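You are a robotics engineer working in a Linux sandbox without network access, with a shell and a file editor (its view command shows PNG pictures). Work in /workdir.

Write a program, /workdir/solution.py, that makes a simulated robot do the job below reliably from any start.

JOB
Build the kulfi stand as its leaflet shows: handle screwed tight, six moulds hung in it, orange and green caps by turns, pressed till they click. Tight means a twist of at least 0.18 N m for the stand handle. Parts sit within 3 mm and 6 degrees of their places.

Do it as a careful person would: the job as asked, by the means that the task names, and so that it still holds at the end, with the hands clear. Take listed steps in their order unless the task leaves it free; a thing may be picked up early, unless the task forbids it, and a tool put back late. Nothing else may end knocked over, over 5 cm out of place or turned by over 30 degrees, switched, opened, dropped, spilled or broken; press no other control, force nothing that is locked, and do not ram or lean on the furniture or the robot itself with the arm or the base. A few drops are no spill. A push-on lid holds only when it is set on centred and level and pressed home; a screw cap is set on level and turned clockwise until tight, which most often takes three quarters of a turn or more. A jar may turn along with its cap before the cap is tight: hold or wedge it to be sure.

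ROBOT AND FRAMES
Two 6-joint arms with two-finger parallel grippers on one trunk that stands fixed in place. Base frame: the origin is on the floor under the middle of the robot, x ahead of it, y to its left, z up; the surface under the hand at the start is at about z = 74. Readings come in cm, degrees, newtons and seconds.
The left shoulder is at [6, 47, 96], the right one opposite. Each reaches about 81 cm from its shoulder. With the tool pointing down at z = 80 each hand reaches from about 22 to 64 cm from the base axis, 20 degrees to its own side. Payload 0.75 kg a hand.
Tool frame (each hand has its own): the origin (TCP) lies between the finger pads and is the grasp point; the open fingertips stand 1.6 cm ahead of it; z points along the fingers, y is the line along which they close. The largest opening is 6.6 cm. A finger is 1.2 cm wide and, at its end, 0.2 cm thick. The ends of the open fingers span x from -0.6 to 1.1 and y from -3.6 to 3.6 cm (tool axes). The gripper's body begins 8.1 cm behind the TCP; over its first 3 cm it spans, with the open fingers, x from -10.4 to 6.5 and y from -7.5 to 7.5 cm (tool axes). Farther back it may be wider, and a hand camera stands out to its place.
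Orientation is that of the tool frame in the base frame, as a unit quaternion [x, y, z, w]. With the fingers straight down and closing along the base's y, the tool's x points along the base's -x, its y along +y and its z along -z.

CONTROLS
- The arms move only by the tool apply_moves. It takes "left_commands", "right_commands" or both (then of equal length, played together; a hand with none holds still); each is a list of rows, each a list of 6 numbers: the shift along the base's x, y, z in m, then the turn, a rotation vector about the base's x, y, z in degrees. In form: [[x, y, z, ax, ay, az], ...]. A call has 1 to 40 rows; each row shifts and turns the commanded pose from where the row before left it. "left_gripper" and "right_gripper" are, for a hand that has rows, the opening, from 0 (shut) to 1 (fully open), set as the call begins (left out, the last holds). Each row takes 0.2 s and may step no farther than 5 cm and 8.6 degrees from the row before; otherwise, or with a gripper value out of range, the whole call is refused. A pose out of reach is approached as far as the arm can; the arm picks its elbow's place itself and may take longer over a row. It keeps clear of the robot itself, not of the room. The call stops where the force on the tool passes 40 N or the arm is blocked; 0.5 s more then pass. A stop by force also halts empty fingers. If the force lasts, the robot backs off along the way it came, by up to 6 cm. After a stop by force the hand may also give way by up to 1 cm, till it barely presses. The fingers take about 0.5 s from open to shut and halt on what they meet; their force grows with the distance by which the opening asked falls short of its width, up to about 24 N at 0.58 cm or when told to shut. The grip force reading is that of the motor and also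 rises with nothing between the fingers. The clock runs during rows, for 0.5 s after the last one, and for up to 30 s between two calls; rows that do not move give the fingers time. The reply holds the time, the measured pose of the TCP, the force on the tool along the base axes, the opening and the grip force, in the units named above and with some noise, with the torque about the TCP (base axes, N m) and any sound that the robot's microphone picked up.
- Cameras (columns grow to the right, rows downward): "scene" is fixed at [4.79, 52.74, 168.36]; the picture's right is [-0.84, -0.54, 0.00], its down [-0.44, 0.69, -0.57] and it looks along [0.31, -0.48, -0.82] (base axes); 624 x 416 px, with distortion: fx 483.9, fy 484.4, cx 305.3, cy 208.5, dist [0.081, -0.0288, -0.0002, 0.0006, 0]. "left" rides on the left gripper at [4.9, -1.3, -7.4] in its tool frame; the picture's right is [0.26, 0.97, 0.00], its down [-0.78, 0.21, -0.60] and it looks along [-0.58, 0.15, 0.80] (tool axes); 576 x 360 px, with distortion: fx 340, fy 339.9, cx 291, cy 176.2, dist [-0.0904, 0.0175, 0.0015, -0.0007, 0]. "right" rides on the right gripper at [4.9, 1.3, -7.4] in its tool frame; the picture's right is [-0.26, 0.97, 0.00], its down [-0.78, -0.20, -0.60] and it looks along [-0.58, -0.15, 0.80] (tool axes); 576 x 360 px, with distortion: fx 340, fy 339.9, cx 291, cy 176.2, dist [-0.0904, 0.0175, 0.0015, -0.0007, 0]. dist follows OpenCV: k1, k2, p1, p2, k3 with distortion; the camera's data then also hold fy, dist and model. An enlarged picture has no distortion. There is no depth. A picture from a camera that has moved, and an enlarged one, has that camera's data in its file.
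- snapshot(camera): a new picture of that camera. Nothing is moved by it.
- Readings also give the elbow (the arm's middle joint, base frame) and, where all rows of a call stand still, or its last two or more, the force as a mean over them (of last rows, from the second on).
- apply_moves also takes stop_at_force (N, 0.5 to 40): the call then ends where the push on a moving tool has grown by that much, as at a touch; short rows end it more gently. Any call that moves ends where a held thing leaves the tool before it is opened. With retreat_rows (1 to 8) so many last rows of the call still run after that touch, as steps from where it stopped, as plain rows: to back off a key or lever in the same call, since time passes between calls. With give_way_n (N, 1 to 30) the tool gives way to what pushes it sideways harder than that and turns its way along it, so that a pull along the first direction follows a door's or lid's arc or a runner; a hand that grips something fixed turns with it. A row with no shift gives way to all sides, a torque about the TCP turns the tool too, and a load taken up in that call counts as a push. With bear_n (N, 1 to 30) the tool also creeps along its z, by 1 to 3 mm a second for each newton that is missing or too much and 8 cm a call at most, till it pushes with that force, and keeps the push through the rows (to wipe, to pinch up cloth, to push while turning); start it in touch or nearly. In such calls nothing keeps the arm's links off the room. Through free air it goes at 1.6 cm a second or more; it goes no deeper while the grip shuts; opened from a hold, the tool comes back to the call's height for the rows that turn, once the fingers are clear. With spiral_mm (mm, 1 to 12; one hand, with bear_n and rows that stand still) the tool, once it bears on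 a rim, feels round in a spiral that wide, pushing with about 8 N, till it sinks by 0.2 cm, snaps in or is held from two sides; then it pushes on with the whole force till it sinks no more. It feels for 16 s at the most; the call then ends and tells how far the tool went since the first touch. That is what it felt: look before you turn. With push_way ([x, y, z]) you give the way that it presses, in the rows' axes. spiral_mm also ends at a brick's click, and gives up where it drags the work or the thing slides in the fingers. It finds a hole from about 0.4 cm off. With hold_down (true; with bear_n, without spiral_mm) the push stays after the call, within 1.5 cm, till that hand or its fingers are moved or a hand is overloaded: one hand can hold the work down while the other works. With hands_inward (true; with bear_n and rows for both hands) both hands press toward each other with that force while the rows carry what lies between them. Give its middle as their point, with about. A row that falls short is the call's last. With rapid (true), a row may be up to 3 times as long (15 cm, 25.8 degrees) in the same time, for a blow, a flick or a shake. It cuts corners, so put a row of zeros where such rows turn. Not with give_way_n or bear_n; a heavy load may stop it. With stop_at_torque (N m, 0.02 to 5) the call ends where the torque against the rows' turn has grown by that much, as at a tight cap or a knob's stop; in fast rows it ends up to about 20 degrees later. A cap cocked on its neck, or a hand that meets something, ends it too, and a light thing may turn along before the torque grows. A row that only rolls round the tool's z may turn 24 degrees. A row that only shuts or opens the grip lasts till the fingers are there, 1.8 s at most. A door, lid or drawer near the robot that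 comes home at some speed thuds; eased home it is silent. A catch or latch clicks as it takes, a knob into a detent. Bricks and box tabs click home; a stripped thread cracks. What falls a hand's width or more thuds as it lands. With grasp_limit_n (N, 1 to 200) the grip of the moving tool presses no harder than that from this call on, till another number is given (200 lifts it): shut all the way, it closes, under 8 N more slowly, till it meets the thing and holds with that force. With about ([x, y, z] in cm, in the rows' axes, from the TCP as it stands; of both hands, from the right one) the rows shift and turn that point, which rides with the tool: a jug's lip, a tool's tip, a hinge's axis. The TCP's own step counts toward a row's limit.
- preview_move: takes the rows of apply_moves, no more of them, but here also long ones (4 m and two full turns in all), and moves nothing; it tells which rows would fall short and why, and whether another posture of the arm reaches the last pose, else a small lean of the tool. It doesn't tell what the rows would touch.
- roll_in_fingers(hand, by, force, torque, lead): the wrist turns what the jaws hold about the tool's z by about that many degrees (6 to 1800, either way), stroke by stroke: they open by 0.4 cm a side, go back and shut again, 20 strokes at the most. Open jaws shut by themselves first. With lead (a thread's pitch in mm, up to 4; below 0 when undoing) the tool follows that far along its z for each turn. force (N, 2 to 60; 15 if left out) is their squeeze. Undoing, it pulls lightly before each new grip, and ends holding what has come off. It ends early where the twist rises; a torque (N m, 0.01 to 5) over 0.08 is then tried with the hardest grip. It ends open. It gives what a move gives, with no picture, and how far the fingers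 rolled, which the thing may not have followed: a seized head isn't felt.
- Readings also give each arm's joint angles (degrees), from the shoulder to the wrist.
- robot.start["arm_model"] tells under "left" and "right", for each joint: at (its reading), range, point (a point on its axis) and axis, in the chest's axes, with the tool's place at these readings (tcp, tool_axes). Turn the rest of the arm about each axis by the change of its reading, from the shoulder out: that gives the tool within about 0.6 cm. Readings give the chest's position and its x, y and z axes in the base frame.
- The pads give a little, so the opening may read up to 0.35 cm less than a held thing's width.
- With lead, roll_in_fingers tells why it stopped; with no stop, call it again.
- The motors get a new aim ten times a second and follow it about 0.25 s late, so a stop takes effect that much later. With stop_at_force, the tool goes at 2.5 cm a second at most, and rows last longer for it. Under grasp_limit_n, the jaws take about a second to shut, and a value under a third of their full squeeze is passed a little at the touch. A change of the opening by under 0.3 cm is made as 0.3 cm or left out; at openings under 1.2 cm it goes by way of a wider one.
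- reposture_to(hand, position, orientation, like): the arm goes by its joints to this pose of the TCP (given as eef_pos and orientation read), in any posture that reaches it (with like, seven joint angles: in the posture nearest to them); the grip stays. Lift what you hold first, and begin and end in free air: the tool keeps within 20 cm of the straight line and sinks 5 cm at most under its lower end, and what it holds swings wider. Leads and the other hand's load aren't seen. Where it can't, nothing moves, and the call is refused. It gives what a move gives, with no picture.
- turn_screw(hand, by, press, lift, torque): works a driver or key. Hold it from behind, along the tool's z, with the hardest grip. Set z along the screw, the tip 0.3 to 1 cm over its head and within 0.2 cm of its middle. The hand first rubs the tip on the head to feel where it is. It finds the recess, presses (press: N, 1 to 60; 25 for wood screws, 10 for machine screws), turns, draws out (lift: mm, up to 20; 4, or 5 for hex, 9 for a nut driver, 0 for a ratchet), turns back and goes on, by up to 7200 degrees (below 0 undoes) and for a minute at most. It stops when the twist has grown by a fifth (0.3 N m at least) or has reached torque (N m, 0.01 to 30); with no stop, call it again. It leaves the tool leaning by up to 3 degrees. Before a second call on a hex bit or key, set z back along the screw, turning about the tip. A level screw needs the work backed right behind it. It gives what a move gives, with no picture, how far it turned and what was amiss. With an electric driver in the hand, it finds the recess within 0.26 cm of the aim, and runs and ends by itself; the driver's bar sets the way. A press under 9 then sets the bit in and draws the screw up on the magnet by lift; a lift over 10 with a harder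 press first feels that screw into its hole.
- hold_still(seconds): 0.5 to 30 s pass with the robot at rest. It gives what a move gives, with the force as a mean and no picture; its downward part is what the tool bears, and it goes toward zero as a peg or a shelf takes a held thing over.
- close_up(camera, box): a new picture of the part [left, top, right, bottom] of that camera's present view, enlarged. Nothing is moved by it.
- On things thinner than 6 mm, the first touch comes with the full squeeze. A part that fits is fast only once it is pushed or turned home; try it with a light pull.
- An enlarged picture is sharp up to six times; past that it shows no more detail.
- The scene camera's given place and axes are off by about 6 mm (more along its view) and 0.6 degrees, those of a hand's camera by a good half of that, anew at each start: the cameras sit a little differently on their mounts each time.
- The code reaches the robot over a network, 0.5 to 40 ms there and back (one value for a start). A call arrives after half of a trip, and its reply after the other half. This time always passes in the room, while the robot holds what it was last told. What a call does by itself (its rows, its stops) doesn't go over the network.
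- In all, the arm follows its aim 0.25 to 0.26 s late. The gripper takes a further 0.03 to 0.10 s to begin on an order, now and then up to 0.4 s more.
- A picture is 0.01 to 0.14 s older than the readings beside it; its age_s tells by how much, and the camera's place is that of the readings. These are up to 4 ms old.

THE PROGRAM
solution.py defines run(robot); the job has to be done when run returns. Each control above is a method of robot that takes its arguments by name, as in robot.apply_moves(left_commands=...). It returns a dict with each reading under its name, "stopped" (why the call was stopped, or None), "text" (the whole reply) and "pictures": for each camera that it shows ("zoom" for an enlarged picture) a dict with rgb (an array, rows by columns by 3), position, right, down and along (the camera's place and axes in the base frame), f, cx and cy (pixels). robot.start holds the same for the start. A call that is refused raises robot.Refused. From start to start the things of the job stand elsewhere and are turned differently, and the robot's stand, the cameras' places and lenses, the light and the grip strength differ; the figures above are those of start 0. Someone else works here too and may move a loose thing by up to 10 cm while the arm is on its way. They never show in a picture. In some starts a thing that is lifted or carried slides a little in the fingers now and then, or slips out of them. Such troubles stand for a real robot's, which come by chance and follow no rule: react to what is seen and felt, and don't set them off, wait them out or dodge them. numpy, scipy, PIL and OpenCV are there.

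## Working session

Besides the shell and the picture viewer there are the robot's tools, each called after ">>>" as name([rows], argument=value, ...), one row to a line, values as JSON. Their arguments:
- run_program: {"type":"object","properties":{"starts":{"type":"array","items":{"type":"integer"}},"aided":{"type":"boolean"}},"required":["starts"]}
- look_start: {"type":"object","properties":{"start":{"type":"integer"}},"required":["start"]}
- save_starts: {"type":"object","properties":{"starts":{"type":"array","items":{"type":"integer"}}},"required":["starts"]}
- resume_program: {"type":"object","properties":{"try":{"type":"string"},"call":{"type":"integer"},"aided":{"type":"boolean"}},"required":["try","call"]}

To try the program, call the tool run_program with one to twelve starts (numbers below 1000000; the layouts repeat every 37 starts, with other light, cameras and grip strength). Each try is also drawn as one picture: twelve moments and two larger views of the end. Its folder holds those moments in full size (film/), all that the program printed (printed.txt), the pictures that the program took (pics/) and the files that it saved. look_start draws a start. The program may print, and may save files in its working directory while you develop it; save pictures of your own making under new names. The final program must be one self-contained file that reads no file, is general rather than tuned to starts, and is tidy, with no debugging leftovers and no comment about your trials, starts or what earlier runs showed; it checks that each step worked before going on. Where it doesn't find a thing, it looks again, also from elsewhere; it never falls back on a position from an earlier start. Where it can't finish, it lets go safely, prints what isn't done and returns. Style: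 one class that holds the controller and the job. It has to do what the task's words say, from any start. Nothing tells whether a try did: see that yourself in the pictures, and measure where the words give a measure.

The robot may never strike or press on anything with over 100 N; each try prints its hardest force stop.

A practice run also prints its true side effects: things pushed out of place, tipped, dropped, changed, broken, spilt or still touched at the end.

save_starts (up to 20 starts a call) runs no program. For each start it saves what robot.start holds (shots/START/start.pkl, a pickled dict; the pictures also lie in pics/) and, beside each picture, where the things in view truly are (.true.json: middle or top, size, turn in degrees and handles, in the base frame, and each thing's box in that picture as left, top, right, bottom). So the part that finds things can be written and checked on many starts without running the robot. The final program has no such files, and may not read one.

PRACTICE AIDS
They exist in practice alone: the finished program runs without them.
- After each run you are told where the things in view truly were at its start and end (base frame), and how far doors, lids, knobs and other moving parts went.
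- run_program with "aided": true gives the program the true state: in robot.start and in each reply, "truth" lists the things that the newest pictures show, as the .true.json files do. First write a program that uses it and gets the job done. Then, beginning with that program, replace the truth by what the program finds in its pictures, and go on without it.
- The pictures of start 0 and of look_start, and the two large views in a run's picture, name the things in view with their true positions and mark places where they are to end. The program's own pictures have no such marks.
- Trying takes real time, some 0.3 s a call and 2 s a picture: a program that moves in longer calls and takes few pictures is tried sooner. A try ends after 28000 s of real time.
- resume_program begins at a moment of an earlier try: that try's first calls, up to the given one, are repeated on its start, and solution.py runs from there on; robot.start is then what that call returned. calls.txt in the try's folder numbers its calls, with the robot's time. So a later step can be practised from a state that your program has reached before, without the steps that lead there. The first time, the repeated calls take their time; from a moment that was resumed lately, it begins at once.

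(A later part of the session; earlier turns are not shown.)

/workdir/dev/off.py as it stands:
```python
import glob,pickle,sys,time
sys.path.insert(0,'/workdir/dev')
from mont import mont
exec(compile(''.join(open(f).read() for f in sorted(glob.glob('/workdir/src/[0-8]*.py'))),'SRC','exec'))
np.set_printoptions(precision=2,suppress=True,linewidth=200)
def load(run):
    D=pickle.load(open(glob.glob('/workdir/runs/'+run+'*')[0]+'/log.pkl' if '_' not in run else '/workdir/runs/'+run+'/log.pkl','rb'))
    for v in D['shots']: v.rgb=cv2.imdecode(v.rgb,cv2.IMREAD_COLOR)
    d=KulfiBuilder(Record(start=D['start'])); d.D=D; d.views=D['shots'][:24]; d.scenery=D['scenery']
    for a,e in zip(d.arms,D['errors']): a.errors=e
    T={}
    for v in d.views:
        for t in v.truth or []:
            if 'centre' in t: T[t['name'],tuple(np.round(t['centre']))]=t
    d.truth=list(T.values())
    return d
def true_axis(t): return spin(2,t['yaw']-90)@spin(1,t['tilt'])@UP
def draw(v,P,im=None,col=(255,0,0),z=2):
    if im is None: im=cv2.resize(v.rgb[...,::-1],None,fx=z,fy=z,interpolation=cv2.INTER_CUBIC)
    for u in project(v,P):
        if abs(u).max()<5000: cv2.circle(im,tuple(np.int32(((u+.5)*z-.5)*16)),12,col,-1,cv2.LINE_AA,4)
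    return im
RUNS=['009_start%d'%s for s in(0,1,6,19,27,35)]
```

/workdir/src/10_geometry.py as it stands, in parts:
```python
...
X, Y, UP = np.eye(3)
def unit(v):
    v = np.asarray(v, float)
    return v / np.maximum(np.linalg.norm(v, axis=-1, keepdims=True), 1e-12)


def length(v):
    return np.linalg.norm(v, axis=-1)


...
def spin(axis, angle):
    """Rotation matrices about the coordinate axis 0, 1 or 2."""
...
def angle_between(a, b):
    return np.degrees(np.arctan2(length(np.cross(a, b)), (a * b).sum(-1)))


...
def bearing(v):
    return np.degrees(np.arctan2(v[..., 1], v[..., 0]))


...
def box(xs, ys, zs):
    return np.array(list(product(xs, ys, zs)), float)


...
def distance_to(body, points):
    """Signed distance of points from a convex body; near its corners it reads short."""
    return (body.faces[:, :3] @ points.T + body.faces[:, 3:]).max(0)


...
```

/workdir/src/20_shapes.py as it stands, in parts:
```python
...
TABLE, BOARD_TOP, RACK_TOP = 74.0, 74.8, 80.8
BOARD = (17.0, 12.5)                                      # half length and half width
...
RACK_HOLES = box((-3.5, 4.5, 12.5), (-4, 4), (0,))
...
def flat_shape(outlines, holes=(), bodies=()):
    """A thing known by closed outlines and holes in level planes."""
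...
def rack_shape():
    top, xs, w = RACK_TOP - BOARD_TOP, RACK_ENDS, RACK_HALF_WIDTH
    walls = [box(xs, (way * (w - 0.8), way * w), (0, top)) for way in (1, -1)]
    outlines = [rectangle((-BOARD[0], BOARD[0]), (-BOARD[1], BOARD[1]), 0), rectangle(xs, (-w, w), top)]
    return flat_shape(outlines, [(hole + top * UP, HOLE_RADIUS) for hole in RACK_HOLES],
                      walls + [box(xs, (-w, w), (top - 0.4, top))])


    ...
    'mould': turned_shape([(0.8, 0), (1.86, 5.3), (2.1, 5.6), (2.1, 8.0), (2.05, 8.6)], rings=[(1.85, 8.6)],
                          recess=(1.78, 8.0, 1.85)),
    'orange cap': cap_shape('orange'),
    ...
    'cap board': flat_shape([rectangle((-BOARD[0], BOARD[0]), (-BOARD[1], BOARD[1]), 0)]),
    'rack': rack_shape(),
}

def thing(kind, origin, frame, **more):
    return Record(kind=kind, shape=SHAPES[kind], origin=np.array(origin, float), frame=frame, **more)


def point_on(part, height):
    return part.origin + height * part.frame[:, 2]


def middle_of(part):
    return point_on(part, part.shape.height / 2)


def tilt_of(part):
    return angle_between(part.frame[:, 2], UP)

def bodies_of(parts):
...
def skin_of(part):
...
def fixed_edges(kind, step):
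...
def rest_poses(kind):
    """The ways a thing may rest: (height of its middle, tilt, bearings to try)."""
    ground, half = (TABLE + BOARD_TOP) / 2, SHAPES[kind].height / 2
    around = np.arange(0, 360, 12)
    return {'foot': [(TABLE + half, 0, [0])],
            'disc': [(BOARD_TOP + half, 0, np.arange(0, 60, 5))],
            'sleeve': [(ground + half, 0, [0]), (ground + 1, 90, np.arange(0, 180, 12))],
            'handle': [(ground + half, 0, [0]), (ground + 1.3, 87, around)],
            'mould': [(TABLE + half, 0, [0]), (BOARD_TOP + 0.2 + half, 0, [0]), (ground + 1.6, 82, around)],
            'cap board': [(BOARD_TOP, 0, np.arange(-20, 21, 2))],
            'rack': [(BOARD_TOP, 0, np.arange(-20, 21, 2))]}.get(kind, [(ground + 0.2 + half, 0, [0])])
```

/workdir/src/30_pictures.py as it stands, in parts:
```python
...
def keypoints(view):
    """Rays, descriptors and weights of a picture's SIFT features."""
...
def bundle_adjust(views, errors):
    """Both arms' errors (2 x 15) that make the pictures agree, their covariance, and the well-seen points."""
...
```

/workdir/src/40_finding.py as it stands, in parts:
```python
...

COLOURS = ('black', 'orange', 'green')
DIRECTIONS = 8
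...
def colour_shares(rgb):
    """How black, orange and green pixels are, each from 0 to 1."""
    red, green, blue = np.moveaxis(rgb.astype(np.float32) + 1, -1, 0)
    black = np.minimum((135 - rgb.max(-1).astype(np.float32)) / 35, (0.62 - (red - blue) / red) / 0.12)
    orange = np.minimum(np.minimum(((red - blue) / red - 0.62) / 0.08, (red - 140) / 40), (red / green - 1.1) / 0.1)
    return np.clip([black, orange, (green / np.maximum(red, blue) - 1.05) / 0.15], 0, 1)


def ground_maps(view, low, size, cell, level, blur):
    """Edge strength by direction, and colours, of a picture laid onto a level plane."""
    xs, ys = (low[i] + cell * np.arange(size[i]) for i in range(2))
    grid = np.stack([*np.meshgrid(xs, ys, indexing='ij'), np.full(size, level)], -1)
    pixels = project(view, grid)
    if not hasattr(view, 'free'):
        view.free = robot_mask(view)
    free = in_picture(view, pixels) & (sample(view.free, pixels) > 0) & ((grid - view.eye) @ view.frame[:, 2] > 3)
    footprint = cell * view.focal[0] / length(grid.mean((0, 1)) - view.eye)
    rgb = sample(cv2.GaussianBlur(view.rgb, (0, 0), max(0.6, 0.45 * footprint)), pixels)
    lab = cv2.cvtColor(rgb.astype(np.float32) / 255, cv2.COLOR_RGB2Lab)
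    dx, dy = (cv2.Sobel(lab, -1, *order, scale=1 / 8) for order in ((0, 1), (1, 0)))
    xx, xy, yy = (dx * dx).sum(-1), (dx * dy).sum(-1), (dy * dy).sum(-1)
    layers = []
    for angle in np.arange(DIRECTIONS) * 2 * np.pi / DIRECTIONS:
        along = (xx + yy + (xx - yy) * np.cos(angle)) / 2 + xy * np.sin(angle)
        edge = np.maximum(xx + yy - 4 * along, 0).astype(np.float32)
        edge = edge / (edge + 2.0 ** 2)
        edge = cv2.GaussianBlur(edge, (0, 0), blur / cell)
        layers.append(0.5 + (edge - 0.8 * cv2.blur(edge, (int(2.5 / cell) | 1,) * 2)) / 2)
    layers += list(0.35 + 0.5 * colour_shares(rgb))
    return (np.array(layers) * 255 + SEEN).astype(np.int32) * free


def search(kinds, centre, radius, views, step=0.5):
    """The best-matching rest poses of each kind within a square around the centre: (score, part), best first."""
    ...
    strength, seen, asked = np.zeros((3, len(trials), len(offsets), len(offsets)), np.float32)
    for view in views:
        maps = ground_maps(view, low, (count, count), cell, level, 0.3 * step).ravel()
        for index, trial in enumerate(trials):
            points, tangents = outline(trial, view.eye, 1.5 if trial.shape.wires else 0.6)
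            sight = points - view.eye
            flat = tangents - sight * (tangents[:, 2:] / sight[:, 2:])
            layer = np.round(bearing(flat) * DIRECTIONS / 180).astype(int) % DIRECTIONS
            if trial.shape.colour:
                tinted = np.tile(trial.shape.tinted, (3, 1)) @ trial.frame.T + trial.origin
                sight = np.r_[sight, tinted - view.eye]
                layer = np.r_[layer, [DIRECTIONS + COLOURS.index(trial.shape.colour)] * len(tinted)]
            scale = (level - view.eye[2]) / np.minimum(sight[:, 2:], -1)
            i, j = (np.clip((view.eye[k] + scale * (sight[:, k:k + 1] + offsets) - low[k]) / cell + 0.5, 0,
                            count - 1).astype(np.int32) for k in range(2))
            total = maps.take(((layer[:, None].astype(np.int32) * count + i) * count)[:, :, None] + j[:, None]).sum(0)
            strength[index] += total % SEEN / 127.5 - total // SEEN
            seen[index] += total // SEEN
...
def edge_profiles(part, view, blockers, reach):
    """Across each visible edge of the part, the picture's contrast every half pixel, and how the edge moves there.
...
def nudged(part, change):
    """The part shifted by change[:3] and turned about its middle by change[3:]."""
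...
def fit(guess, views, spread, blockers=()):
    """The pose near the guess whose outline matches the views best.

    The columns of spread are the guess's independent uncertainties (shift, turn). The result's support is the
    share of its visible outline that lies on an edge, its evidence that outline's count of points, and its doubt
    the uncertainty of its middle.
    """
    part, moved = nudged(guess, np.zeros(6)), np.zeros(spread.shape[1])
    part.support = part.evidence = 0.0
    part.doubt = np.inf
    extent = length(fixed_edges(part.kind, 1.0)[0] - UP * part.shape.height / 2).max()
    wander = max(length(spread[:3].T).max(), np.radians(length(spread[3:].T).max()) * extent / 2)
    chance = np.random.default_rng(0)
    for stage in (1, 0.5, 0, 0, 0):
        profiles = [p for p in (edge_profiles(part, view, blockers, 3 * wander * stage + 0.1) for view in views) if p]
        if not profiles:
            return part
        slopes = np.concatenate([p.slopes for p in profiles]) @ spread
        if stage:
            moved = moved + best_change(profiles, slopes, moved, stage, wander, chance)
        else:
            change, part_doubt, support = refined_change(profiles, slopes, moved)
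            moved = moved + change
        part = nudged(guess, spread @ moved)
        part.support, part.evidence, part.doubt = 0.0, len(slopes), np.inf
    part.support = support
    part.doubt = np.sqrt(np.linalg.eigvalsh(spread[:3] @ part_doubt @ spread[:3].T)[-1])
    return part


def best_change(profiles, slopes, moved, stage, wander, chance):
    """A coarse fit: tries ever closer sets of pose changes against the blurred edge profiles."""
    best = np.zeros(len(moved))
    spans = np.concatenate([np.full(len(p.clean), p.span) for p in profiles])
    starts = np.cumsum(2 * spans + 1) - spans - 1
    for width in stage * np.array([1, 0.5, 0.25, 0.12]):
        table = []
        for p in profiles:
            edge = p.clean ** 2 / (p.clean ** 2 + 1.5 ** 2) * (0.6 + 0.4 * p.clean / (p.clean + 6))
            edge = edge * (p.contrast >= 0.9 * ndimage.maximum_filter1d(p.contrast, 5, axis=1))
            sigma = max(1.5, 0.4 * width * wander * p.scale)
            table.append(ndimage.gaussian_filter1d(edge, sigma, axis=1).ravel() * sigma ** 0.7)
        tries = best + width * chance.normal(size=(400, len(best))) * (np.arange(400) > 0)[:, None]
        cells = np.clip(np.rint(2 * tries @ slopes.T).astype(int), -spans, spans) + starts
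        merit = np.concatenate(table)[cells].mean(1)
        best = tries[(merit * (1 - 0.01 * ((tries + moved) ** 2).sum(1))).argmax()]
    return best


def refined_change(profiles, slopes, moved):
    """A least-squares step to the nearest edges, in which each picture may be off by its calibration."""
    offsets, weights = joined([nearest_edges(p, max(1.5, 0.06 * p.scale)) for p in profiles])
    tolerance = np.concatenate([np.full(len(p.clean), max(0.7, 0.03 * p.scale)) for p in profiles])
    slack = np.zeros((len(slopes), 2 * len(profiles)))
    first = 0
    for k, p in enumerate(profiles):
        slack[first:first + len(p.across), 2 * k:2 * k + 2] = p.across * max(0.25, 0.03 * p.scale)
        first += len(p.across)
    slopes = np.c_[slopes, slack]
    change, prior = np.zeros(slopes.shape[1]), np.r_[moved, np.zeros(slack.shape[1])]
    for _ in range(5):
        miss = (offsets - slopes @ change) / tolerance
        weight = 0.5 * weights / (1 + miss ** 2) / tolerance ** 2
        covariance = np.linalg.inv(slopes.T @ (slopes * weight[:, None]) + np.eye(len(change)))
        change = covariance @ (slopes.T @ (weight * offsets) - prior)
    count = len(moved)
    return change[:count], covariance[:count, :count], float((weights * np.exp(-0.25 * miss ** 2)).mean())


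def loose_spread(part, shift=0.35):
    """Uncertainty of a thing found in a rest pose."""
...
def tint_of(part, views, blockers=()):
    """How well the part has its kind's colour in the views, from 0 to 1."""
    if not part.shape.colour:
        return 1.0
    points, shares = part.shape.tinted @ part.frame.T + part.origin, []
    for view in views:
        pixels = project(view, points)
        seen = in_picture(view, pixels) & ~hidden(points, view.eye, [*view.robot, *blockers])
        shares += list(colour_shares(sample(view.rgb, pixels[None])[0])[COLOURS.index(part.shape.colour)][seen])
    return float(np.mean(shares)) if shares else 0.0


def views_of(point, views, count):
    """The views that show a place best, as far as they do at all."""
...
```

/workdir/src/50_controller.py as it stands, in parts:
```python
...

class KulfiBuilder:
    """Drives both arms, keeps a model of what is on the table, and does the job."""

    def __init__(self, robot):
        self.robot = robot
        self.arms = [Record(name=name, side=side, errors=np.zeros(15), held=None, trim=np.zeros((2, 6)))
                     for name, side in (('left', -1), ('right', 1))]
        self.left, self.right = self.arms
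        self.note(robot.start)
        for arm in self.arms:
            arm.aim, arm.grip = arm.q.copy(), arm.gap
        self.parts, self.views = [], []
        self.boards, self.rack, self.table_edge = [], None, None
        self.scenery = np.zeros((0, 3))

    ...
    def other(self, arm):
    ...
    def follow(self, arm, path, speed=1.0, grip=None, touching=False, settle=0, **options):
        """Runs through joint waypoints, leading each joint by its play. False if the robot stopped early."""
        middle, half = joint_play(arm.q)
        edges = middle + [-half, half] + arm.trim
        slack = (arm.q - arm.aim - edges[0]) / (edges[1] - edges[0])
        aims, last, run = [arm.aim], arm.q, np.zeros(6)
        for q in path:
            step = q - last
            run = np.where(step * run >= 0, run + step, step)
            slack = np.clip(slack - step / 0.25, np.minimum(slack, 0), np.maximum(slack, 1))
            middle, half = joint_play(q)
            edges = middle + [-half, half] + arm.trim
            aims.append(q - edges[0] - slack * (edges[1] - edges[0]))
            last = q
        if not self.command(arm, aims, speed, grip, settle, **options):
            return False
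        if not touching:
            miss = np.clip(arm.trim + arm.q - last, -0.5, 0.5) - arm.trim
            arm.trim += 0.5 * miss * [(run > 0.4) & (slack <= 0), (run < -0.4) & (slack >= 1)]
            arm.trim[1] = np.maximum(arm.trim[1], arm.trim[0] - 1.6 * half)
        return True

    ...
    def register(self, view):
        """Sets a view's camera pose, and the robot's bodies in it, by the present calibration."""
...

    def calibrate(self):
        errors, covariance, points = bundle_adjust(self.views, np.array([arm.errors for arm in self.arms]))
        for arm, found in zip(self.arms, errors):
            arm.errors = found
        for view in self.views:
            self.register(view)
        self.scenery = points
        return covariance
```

View /workdir/tmp/a.png

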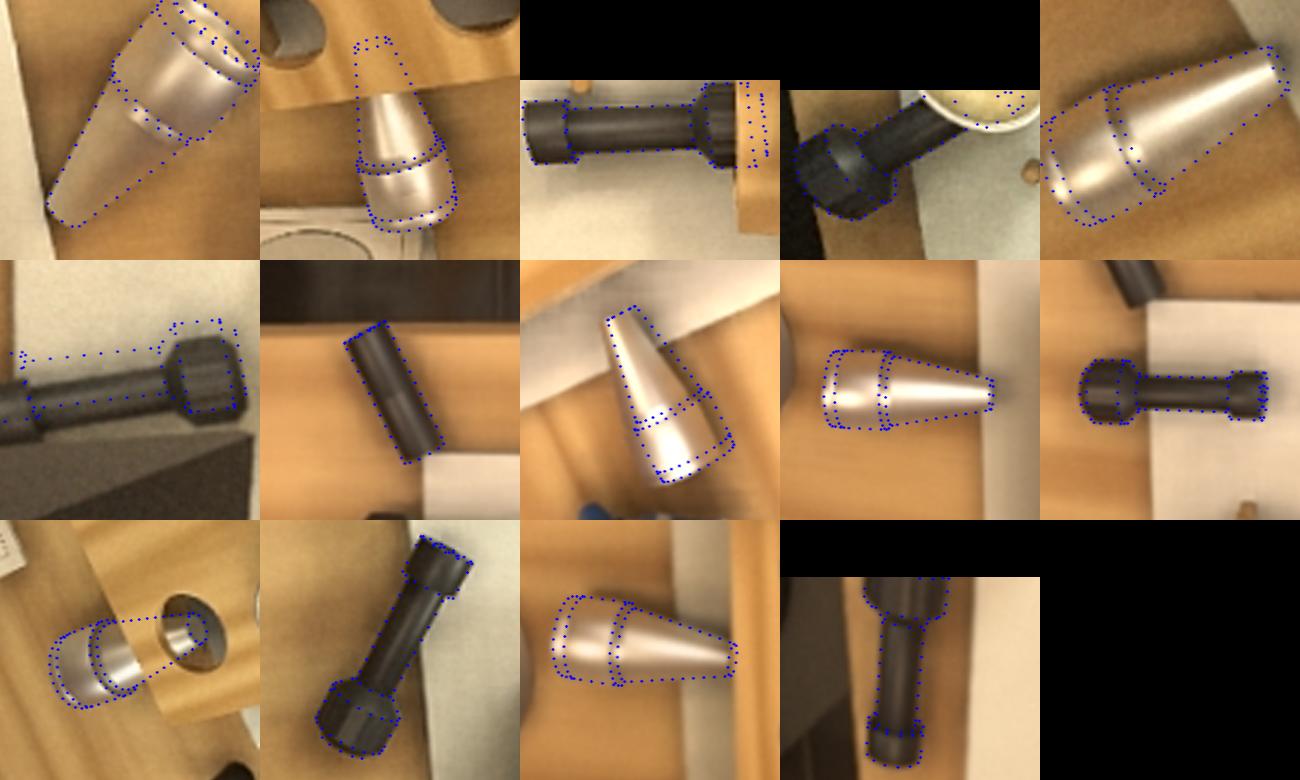

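```bash
cd /workdir
python3 - <<'E'
s=open('src/40_finding.py').read()
s=s.replace("COLOURS = ('black', 'orange', 'green')","COLOURS = ('black', 'orange', 'green', 'steel')")
s=s.replace('''"""How black, orange and green pixels are, each from 0 to 1."""''','''"""How much pixels have each of the COLOURS, from 0 to 1."""''')
s=s.replace("    return np.clip([black, orange, (green / np.maximum(red, blue) - 1.05) / 0.15], 0, 1)",
"""    steel = np.minimum((0.5 - (red - blue) / red) / 0.12, (red - 90) / 40)
    return np.clip([black, orange, (green / np.maximum(red, blue) - 1.05) / 0.15, steel], 0, 1)""")
s=s.replace("            if trial.shape.colour:\n","            if shows_colour(trial):\n").replace("    if not part.shape.colour:\n        return 1.0","    if not shows_colour(part):\n        return 1.0")
s=s.replace("def ground_maps(",'''def shows_colour(part):
    """An upright mould only mirrors the table."""
    return part.shape.colour and (part.kind != 'mould' or tilt_of(part) > 45)


def ground_maps(''')
a=s.index("        tries = best + width"); b=s.index("def refined_change")
s=s[:a]+'''        tries = np.r_[best, (best[:, None] + width * chance.normal(size=(len(best), 600 // len(best), len(moved))))
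                      .reshape(-1, len(moved))]
        cells = np.clip(np.rint(2 * tries @ slopes.T).astype(int), -spans, spans) + starts
        merit = np.concatenate(table)[cells].mean(1) * (1 - 0.008 * ((tries + moved) ** 2).sum(1))
        best = tries[np.argsort(-merit)[:10]]
    return best[0]


'''+s[b:]
s=s.replace("    best = np.zeros(len(moved))\n    spans","    best = np.zeros((1, len(moved)))\n    spans").replace("np.array([1, 0.5, 0.25, 0.12])","np.array([1.2, 0.7, 0.4, 0.2, 0.1])")
# per-view support
s=s.replace("""    share of its visible outline that lies on an edge, its evidence that outline's count of points, and its doubt
    the uncertainty of its middle.""","""    share of its visible outline that lies on an edge (supports tells it for each view, NaN where too little shows),
    its evidence that outline's count of points, and its doubt the uncertainty of its middle.""")
a=s.index("    part, moved = nudged(guess, np.zeros(6))"); b=s.index("def best_change")
s=s[:a]+'''    part, moved = nudged(guess, np.zeros(6)), np.zeros(spread.shape[1])
    extent = length(fixed_edges(part.kind, 1.0)[0] - UP * part.shape.height / 2).max()
    wander = max(length(spread[:3].T).max(), np.radians(length(spread[3:].T).max()) * extent / 2)
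    chance = np.random.default_rng(0)
    supports = np.full(len(views), np.nan)
    for stage in (1, 0.5, 0, 0, 0):
        per_view = [edge_profiles(part, view, blockers, 3 * wander * stage + 0.1) for view in views]
        profiles = [p for p in per_view if p]
        if not profiles:
            return thing(part.kind, guess.origin, guess.frame, support=0.0, supports=supports, evidence=0, doubt=np.inf)
        slopes = np.concatenate([p.slopes for p in profiles]) @ spread
        if stage:
            moved = moved + best_change(profiles, slopes, moved, stage, wander, chance)
        else:
            change, covariance, matched = refined_change(profiles, slopes, moved)
            moved = moved + change
        part = nudged(guess, spread @ moved)
    shares = np.split(matched, np.cumsum([len(p.clean) for p in profiles])[:-1])
    supports[[bool(p) for p in per_view]] = [share.mean() if len(share) >= 10 else np.nan for share in shares]
    doubt = np.sqrt(np.linalg.eigvalsh(spread[:3] @ covariance @ spread[:3].T)[-1])
    return thing(part.kind, part.origin, part.frame, support=matched.mean(), supports=supports, evidence=len(matched),
                 doubt=doubt)


'''+s[b:]
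s=s.replace("float((weights * np.exp(-0.25 * miss ** 2)).mean())","weights * np.exp(-0.25 * miss ** 2)")
open('src/40_finding.py','w').write(s)
s=open('src/20_shapes.py').read()
s=s.replace("recess=(1.78, 8.0, 1.85)),","recess=(1.78, 8.0, 1.85), colour='steel', tinted=np.outer(np.linspace(1.5, 7.5, 7), UP)),")
s=s.replace("'handle': [(ground + half, 0, [0]), (ground + 1.3, 87, around)],","'handle': [(ground + half, 0, [0]), (ground + 1.45, 89, around)],")
s=s.replace("    'rack': rack_shape(),","    'rack': rack_shape(),\n    'table edge': flat_shape([np.array([-20 * Y, 20 * Y])]),")
s=s.replace("            'rack': [(BOARD","            'table edge': [(TABLE, 0, np.arange(-10, 11, 1))],\n            'rack': [(BOARD")
s=s.replace("def point_on(",'''def resting_frame(axis):
    """The frame with that z whose y is level."""
    return spin(2, bearing(axis)) @ spin(1, angle_between(axis, UP))


def point_on(''')
open('src/20_shapes.py','w').write(s)

s=open('src/50_controller.py').read()
s=s.replace("""        self.boards, self.rack, self.table_edge = [], None, None
        self.scenery = np.zeros((0, 3))""","""        self.rack = self.cap_board = self.table_edge = None
        self.scenery = np.zeros((0, 3))""")
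s=s.replace("""        aims, last, run =""","""        if touching or abs(path[-1] - arm.q).max() > 8:
            slack = np.clip(slack, 0, 1)
        aims, last, run =""")
a=s.index("    def calibrate(self):")
s=s[:a]+'''    def calibrate(self):
        """Finds the arms' errors and the fixed things, and sets the height so that the boards lie where they do."""
        errors, _, points = bundle_adjust(self.views, np.array([arm.errors for arm in self.arms]))
        self.set_errors(errors)
        self.rack = self.find_fixture('rack', (52, 27), 20)
        self.cap_board = self.find_fixture('cap board', (50, -27), 20)
        rise = BOARD_TOP - (self.rack.origin[2] + self.cap_board.origin[2]) / 2
        errors[:, 8] += rise
        self.set_errors(errors)
        self.rack.origin[2] = self.cap_board.origin[2] = BOARD_TOP
        between = (self.rack.origin + self.cap_board.origin) / 2
        self.table_edge = self.find_fixture('table edge', between - (BOARD[0] + 8) * X, 5)
        self.scenery = self.scenery_from(points + rise * UP)

    def set_errors(self, errors):
        for arm, found in zip(self.arms, errors):
            arm.errors = found.copy()
        for view in self.views:
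            self.register(view)

    def find_fixture(self, kind, centre, radius):
        views = views_of(np.array([*centre[:2], TABLE]), self.views, 12)
        guesses = [guess for _, guess in search([kind], centre, radius, views[:8], 0.8)[:4]]
        return max((fit(guess, views, loose_spread(guess, 0.5)) for guess in guesses), key=lambda part: part.support)

    def scenery_from(self, points):
        """Points on the leaflet and on the things beside the mould board, from the triangulated features."""
        points = points[(points[:, 2] > TABLE + 1.2) & (points[:, 2] < 112) & (points[:, 0] > 15) & (points[:, 0] < 110)]
        points = points[(length(points[:, None] - points) < 4).sum(1) >= 4]
        beside = points[((points - self.rack.origin) @ self.rack.frame[:, 1] > BOARD[1] + 3) & (points[:, 2] < 82)]
        behind = points[points[:, 0] > min(self.rack.origin[0], self.cap_board.origin[0]) + BOARD[0]]
        if len(behind) < 20:
            return beside
        corners = behind[np.random.default_rng(0).integers(len(behind), size=(3, 400))]
        normals = unit(np.cross(corners[1] - corners[0], corners[2] - corners[0]))
        on = (abs(behind @ normals.T - (corners[0] * normals).sum(1)) < 0.5) & (abs(normals[:, 0]) > 0.5)
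        sheet = behind[on[:, on.sum(0).argmax()]]
        centre = sheet.mean(0)
        across = unit(np.cross(UP, np.linalg.svd(sheet - centre, full_matrices=False)[2][2]))
        upward = np.linalg.svd(sheet - centre - np.outer((sheet - centre) @ across, across), full_matrices=False)[2][0]
        upward *= np.sign(upward[2])
        sideways, rising = (sheet - centre) @ across, (sheet - centre) @ upward
        grid = box(np.arange(sideways.min() - 3, sideways.max() + 4, 1.2),
                   np.arange((TABLE - centre[2]) / upward[2], rising.max() + 4, 1.2), (0,))
        return np.r_[beside, centre + grid[:, :1] * across + grid[:, 1:2] * upward]

'''
open('src/50_controller.py','w').write(s)
E
cat > src/55_world.py <<'E'
    # ------------------------------------------------------------ what is where

    def ground(self, points):
        """Height of the table or board under points."""
        height = np.full(points.shape[:-1], TABLE)
        for board in (self.rack, self.cap_board):
            height[(abs((points - board.origin) @ board.frame[:, :2]) < np.array(BOARD) + 0.3).all(-1)] = BOARD_TOP
        return height

    def others(self, *but):
        """The parts that lie or stand somewhere, and the rack."""
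        return [self.rack] + [part for part in self.parts if part.place not in ('hand', 'lost')
                              and not any(part is each for each in but)]

    def blockers(self, part):
        """Bodies that may hide the part."""
        return bodies_of(other for other in self.others(part, getattr(part, 'original', None))
                         if length((other.origin - part.origin)[:2]) < 30)

    def obstacles(self, *but):
        return np.concatenate([self.scenery] + [skin_of(part) for part in self.others(*but)])

    def rate(self, guess, views, replaces=None):
        """Fits a guess, and rates by outline and colour how sure it is that such a part is there."""
        guess.original = replaces
        blockers = self.blockers(guess)
        found = fit(guess, views, loose_spread(guess), blockers)
        found.rating = (found.support * (0.4 + 0.6 * min(1, 1.4 * tint_of(found, views, blockers)))
                        * found.evidence / (found.evidence + 8) / SURE[found.kind, tilt_of(found) > 45])
        lowest = skin_of(found)[:, 2].min()
        if not TABLE - 0.6 < lowest < BOARD_TOP + 1.2 or self.overlaps(found, replaces):
            found.rating = 0.0
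        return found

    def overlaps(self, found, replaces=None):
        """Whether a part would lie in the same space as a known one."""
        core = np.array([point_on(found, share * found.shape.height) for share in (0.1, 0.3, 0.5, 0.7, 0.9)])
        in_rack = found.kind == 'mould' and tilt_of(found) < 15 and length(
            ((found.origin - self.rack.origin) @ self.rack.frame - RACK_HOLES)[:, :2]).min() < 1
        near = [other for other in self.others(replaces)[int(in_rack):] if length(other.origin - found.origin) < 30]
        return any(distance_to(body, core).min() < 0.3 for body in bodies_of(near))

    def guesses(self, kinds, views, centres):
        """Rest poses that match the views in the squares around the centres, best first."""
        found = []
        for centre in centres:
            best = views_of(np.array([*centre[:2], TABLE + 2]), views, 6)
            found += search(kinds, centre, 8, best)[:25 * len(kinds)] if best else []
        return [guess for _, guess in sorted(found, key=lambda entry: -entry[0])]

    def candidates(self, kind, guesses, views, count, replaces=None):
        """The first guesses of a kind that don't clash with known parts, fitted and sorted by their rating."""
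        rated = []
        for guess in guesses:
            if len(rated) == count:
                break
            if guess.kind == kind and not self.overlaps(guess, replaces) and not any(
                    length(middle_of(guess) - middle_of(other)) < 1 and angle_between(
                        guess.frame[:, 2], other.frame[:, 2]) < 20 for other in rated):
                rated.append(self.rate(guess, views_of(middle_of(guess), views, 8), replaces))
        return sorted(rated, key=lambda found: -found.rating)

    def table_tiles(self):
        front = self.table_edge.origin[0]
        return box(front + np.array([7, 23, 39]), self.rack.origin[1] + np.arange(22, -80, -16), (0,))

    def take_stock(self):
        """Finds every part in the survey pictures; doubtful ones get a close look."""
        guesses = self.guesses(list(PARTS), self.views, self.table_tiles())
        for kind, count in PARTS.items():
            missing = count
            for _ in range(2):
                for found in self.candidates(kind, guesses, self.views, 30 if kind == 'mould' else 2 * count + 4):
                    if missing and found.rating > 1.1 and not self.overlaps(found):
                        self.parts.append(thing(kind, found.origin, found.frame, place='loose'))
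                        missing -= 1
                if not missing:
                    break
            self.parts += [thing(kind, np.zeros(3), np.eye(3), place='lost') for _ in range(missing)]
        for part in self.parts:
            if part.place == 'lost':
                self.confirm(part, self.candidates(part.kind, guesses, self.views, 30)[:4])

E
python3 - <<'E'
s=open('/workdir/src/50_controller.py').read()
s=s.replace("\n\nclass KulfiBuilder","""
PARTS = {'foot': 1, 'disc': 1, 'orange cap': 3, 'green cap': 3, 'handle': 1, 'sleeve': 1, 'mould': 6}
SURE = {('foot', False): 0.42, ('disc', False): 0.42, ('orange cap', False): 0.55, ('green cap', False): 0.55,
        ('handle', False): 0.45, ('handle', True): 0.45, ('sleeve', False): 0.55, ('sleeve', True): 0.55,
        ('mould', False): 0.45, ('mould', True): 0.42}


class KulfiBuilder""",1).replace("70))\n\nPARTS","70))\nPARTS")
open('/workdir/src/50_controller.py','w').write(s)
E
cat > dev/t6.py <<'E'
from off import *
for r in RUNS if len(sys.argv)<2 else sys.argv[1:]:
    d=load(r); t0=time.time(); d.views=[v for v in d.D['shots'][:30] if hasattr(v,'distortion') and v.distortion.any()][:30]
    for v in d.views: v.features=keypoints(v)
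    d.calibrate(); print(r,'rack',d.rack.origin,'%.2f'%d.rack.support,'edge',d.table_edge.origin,bearing(d.table_edge.frame[:,0]).round(1),'%.2f'%d.table_edge.support,'scenery',d.scenery.min(0).round(),d.scenery.max(0).round(),'%.1f'%(time.time()-t0))
    def err(p):
        T=[t for t in d.truth if p.kind in t['name']]; return min((middle_of(p)-t['centre'] for t in T),key=length)
    def confirm(part,C):
        print('   confirm',part.kind,*['%s%.2f%s'%('+' if length(err(c)-sh)<.7 else '-',c.rating,'L' if tilt_of(c)>45 else 'U') for c in C])
        for c in C:
            if length(err(c)-sh)<.7: part.origin,part.frame,part.place=c.origin,c.frame,'loose'; return
    def conf(part,C):
        global sh; sh=np.median([err(p) for p in d.parts if p.place!='lost'],0); confirm(part,C)
    d.confirm=conf; d.take_stock(); sh=np.median([err(p) for p in d.parts if p.place!='lost'],0)
    print('  ',sh,*['%s %.2f'%(p.kind[:3],length(err(p)-sh)) for p in d.parts],'%.1f'%(time.time()-t0))
E
python3 dev/t6.py
```

```text
009_start0 rack [45.38 25.43 74.8 ] 0.67 edge [25.1   2.48 73.97] 0.0 0.99 scenery [ 48. -23.  74.] [ 89.  54. 103.] 9.6
   confirm mould -0.77L -0.76L -0.73L -0.72L
   [0.61 0.24 0.1 ] foo 0.14 dis 0.17 ora 0.28 ora 0.19 ora 0.20 gre 0.09 gre 0.20 gre 0.27 han 0.11 sle 0.24 mou 0.09 mou 0.05 mou 0.24 mou 0.21 mou 0.26 mou 88.85 29.8
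009_start1 rack [40.53 21.35 74.8 ] 0.54 edge [19.51 -2.16 73.56] -0.3 0.99 scenery [ 43. -39.  74.] [ 86.  47. 103.] 10.5
   confirm orange cap +0.46U -0.35U -0.32U -0.26U
   confirm green cap -0.87U +0.70U -0.67U -0.38U
   confirm handle +1.37L -0.53U -0.52U -0.50L
   [0.2  0.37 0.12] foo 0.32 dis 0.22 ora 0.21 ora 0.15 ora 0.20 gre 0.31 gre 0.07 gre 0.50 han 0.22 sle 0.14 mou 0.20 mou 0.09 mou 0.13 mou 0.12 mou 0.09 mou 0.27 29.4
009_start6 rack [44.87 26.6  74.8 ] 0.56 edge [23.86  1.59 73.21] 0.2 0.99 scenery [ 47. -25.  74.] [ 83.  54. 103.] 9.8
   confirm orange cap +1.08U -0.34U -0.28U -0.26U
   confirm mould -0.86L -0.64L -0.64L -0.64L
   [-0.31  0.55  0.17] foo 0.18 dis 0.27 ora 0.22 ora 0.32 ora 0.30 gre 0.09 gre 0.30 gre 0.43 han 0.39 sle 0.55 mou 0.42 mou 0.26 mou 0.41 mou 0.45 mou 0.26 mou 83.84 32.5
009_start19 rack [62.35 19.9  74.8 ] 0.65 edge [ 40.18 -11.98  74.08] -0.4 0.91 scenery [ 59. -40.  74.] [ 99.  58. 101.] 7.9
   confirm mould -0.75L -0.70L -0.70L -0.67L
   confirm mould -0.75L -0.70L -0.70L -0.67L
   confirm mould -0.75L -0.70L -0.70L -0.67L
   [ 0.64 -0.43  0.07] foo 0.14 dis 0.13 ora 0.12 ora 0.02 ora 0.14 gre 0.07 gre 0.17 gre 0.20 han 0.18 sle 0.20 mou 0.39 mou 0.35 mou 0.20 mou 95.14 mou 95.14 mou 95.14 34.3
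009_start27 rack [49.42 35.49 74.8 ] 0.65 edge [29.59  6.68 73.87] -0.1 0.96 scenery [ 75. -11.  74.] [ 93.  37. 103.] 9.5
   confirm mould -0.78L -0.72L -0.67L -0.67L
   [ 0.04 -0.2   0.27] foo 0.13 dis 0.18 ora 0.10 ora 0.37 ora 0.10 gre 0.16 gre 0.37 gre 0.17 han 0.07 sle 0.24 mou 0.10 mou 0.14 mou 0.18 mou 0.11 mou 0.13 mou 93.57 29.9
009_start35 rack [51.38 15.51 74.8 ] 0.61 edge [ 29.98 -11.26  73.82] 0.6 0.97 scenery [ 52. -41.  74.] [100.  45. 103.] 9.9
   confirm handle -0.59U -0.54L -0.48U -0.47L
   confirm mould +1.10L -0.73L -0.67L -0.62L
   [0.58 0.73 0.01] foo 0.15 dis 0.30 ora 0.24 ora 0.18 ora 0.28 gre 0.21 gre 0.37 gre 0.33 han 80.00 sle 0.66 mou 0.58 mou 0.34 mou 0.70 mou 0.41 mou 0.53 mou 0.19 32.5
```

```bash
cd /workdir && ls -la . src dev runs && wc -l src/*.py
```

```text
.:
total 68
drwxr-xr-x  9 agent agent  4096 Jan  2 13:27 .
drwxr-xr-x 22 root  root   4096 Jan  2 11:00 ..
drwxr-xr-x  2 agent agent  4096 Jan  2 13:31 dev
drwxr-xr-x  2 agent agent  4096 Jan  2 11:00 pics
drwxr-xr-x 18 agent agent  4096 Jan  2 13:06 runs
drwxr-xr-x 39 agent agent  4096 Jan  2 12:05 shots
-rw-r--r--  1 agent agent 26780 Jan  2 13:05 solution.py
drwxr-xr-x  2 agent agent  4096 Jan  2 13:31 src
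drwxr-xr-x  3 agent agent  4096 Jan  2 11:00 start0
drwxr-xr-x  2 agent agent  4096 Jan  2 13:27 tmp

dev:
total 148
drwxr-xr-x 2 agent agent 4096 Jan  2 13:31 .
drwxr-xr-x 9 agent agent 4096 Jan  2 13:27 ..
-rw-r--r-- 1 agent agent  613 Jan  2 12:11 a0.py
-rw-r--r-- 1 agent agent 2770 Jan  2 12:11 a1.py
-rw-r--r-- 1 agent agent  882 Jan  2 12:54 a10.py
-rw-r--r-- 1 agent agent 2170 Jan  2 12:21 a2.py
-rw-r--r-- 1 agent agent 2157 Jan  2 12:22 a3.py
-rw-r--r-- 1 agent agent 1343 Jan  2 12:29 a4.py
-rw-r--r-- 1 agent agent 3909 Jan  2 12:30 a5.py
-rw-r--r-- 1 agent agent 2402 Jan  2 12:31 a6.py
-rw-r--r-- 1 agent agent  715 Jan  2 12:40 a7.py
-rw-r--r-- 1 agent agent  495 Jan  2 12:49 a8.py
-rw-r--r-- 1 agent agent 2711 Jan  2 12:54 a9.py
-rw-r--r-- 1 agent agent 5214 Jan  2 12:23 ba0.py
-rw-r--r-- 1 agent agent  342 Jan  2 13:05 build.py
-rw-r--r-- 1 agent agent 1303 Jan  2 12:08 e1.py
-rw-r--r-- 1 agent agent 1943 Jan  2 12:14 e2.py
-rw-r--r-- 1 agent agent 3033 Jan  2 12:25 e3.py
-rw-r--r-- 1 agent agent 3133 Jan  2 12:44 e4.py
-rw-r--r-- 1 agent agent 2963 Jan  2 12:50 e5.py
-rw-r--r-- 1 agent agent 1643 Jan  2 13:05 harness.py
-rw-r--r-- 1 agent agent 1357 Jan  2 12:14 kin0.py
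-rw-r--r-- 1 agent agent  616 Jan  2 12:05 mont.py
-rw-r--r-- 1 agent agent 1193 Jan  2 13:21 off.py
-rw-r--r-- 1 agent agent  282 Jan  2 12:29 show.py
-rw-r--r-- 1 agent agent  721 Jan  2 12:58 t0.py
-rw-r--r-- 1 agent agent 1082 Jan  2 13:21 t1.py
-rw-r--r-- 1 agent agent 2096 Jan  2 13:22 t2.py
-rw-r--r-- 1 agent agent  663 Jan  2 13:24 t3.py
-rw-r--r-- 1 agent agent 1605 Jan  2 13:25 t4.py
-rw-r--r-- 1 agent agent 1308 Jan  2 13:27 t5.py
-rw-r--r-- 1 agent agent 1235 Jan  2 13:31 t6.py
-rw-r--r-- 1 agent agent 4994 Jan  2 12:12 vis0.py
-rw-r--r-- 1 agent agent  895 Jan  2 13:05 x1.py
-rw-r--r-- 1 agent agent 2021 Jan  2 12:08 xbase.py

runs:
total 72
drwxr-xr-x 18 agent agent 4096 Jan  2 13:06 .
drwxr-xr-x  9 agent agent 4096 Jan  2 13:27 ..
drwxr-xr-x  4 agent agent 4096 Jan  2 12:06 003_start0
drwxr-xr-x  4 agent agent 4096 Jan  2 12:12 004_start0
drwxr-xr-x  4 agent agent 4096 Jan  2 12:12 004_start2
drwxr-xr-x  4 agent agent 4096 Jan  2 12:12 004_start4
drwxr-xr-x  4 agent agent 4096 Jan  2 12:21 005_start0
drwxr-xr-x  4 agent agent 4096 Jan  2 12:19 005_start10
drwxr-xr-x  4 agent agent 4096 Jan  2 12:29 006_start2
drwxr-xr-x  4 agent agent 4096 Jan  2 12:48 007_start2
drwxr-xr-x  4 agent agent 4096 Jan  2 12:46 007_start8
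drwxr-xr-x  4 agent agent 4096 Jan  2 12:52 008_start2
drwxr-xr-x  4 agent agent 4096 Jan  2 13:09 009_start0
drwxr-xr-x  4 agent agent 4096 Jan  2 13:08 009_start1
drwxr-xr-x  4 agent agent 4096 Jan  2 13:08 009_start19
drwxr-xr-x  4 agent agent 4096 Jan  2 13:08 009_start27
drwxr-xr-x  4 agent agent 4096 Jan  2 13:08 009_start35
drwxr-xr-x  4 agent agent 4096 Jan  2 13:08 009_start6

src:
total 76
drwxr-xr-x 2 agent agent  4096 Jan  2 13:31 .
drwxr-xr-x 9 agent agent  4096 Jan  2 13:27 ..
-rw-r--r-- 1 agent agent  8051 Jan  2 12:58 10_geometry.py
-rw-r--r-- 1 agent agent  7915 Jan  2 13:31 20_shapes.py
-rw-r--r-- 1 agent agent  6891 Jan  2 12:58 30_pictures.py
-rw-r--r-- 1 agent agent 13929 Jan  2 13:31 40_finding.py
-rw-r--r-- 1 agent agent 12423 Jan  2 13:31 50_controller.py
-rw-r--r-- 1 agent agent  4589 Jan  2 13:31 55_world.py
-rw-r--r-- 1 agent agent    49 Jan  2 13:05 90_run.py
  208 src/10_geometry.py
  157 src/20_shapes.py
  131 src/30_pictures.py
  241 src/40_finding.py
  223 src/50_controller.py
   83 src/55_world.py
    3 src/90_run.py
 1046 total
```

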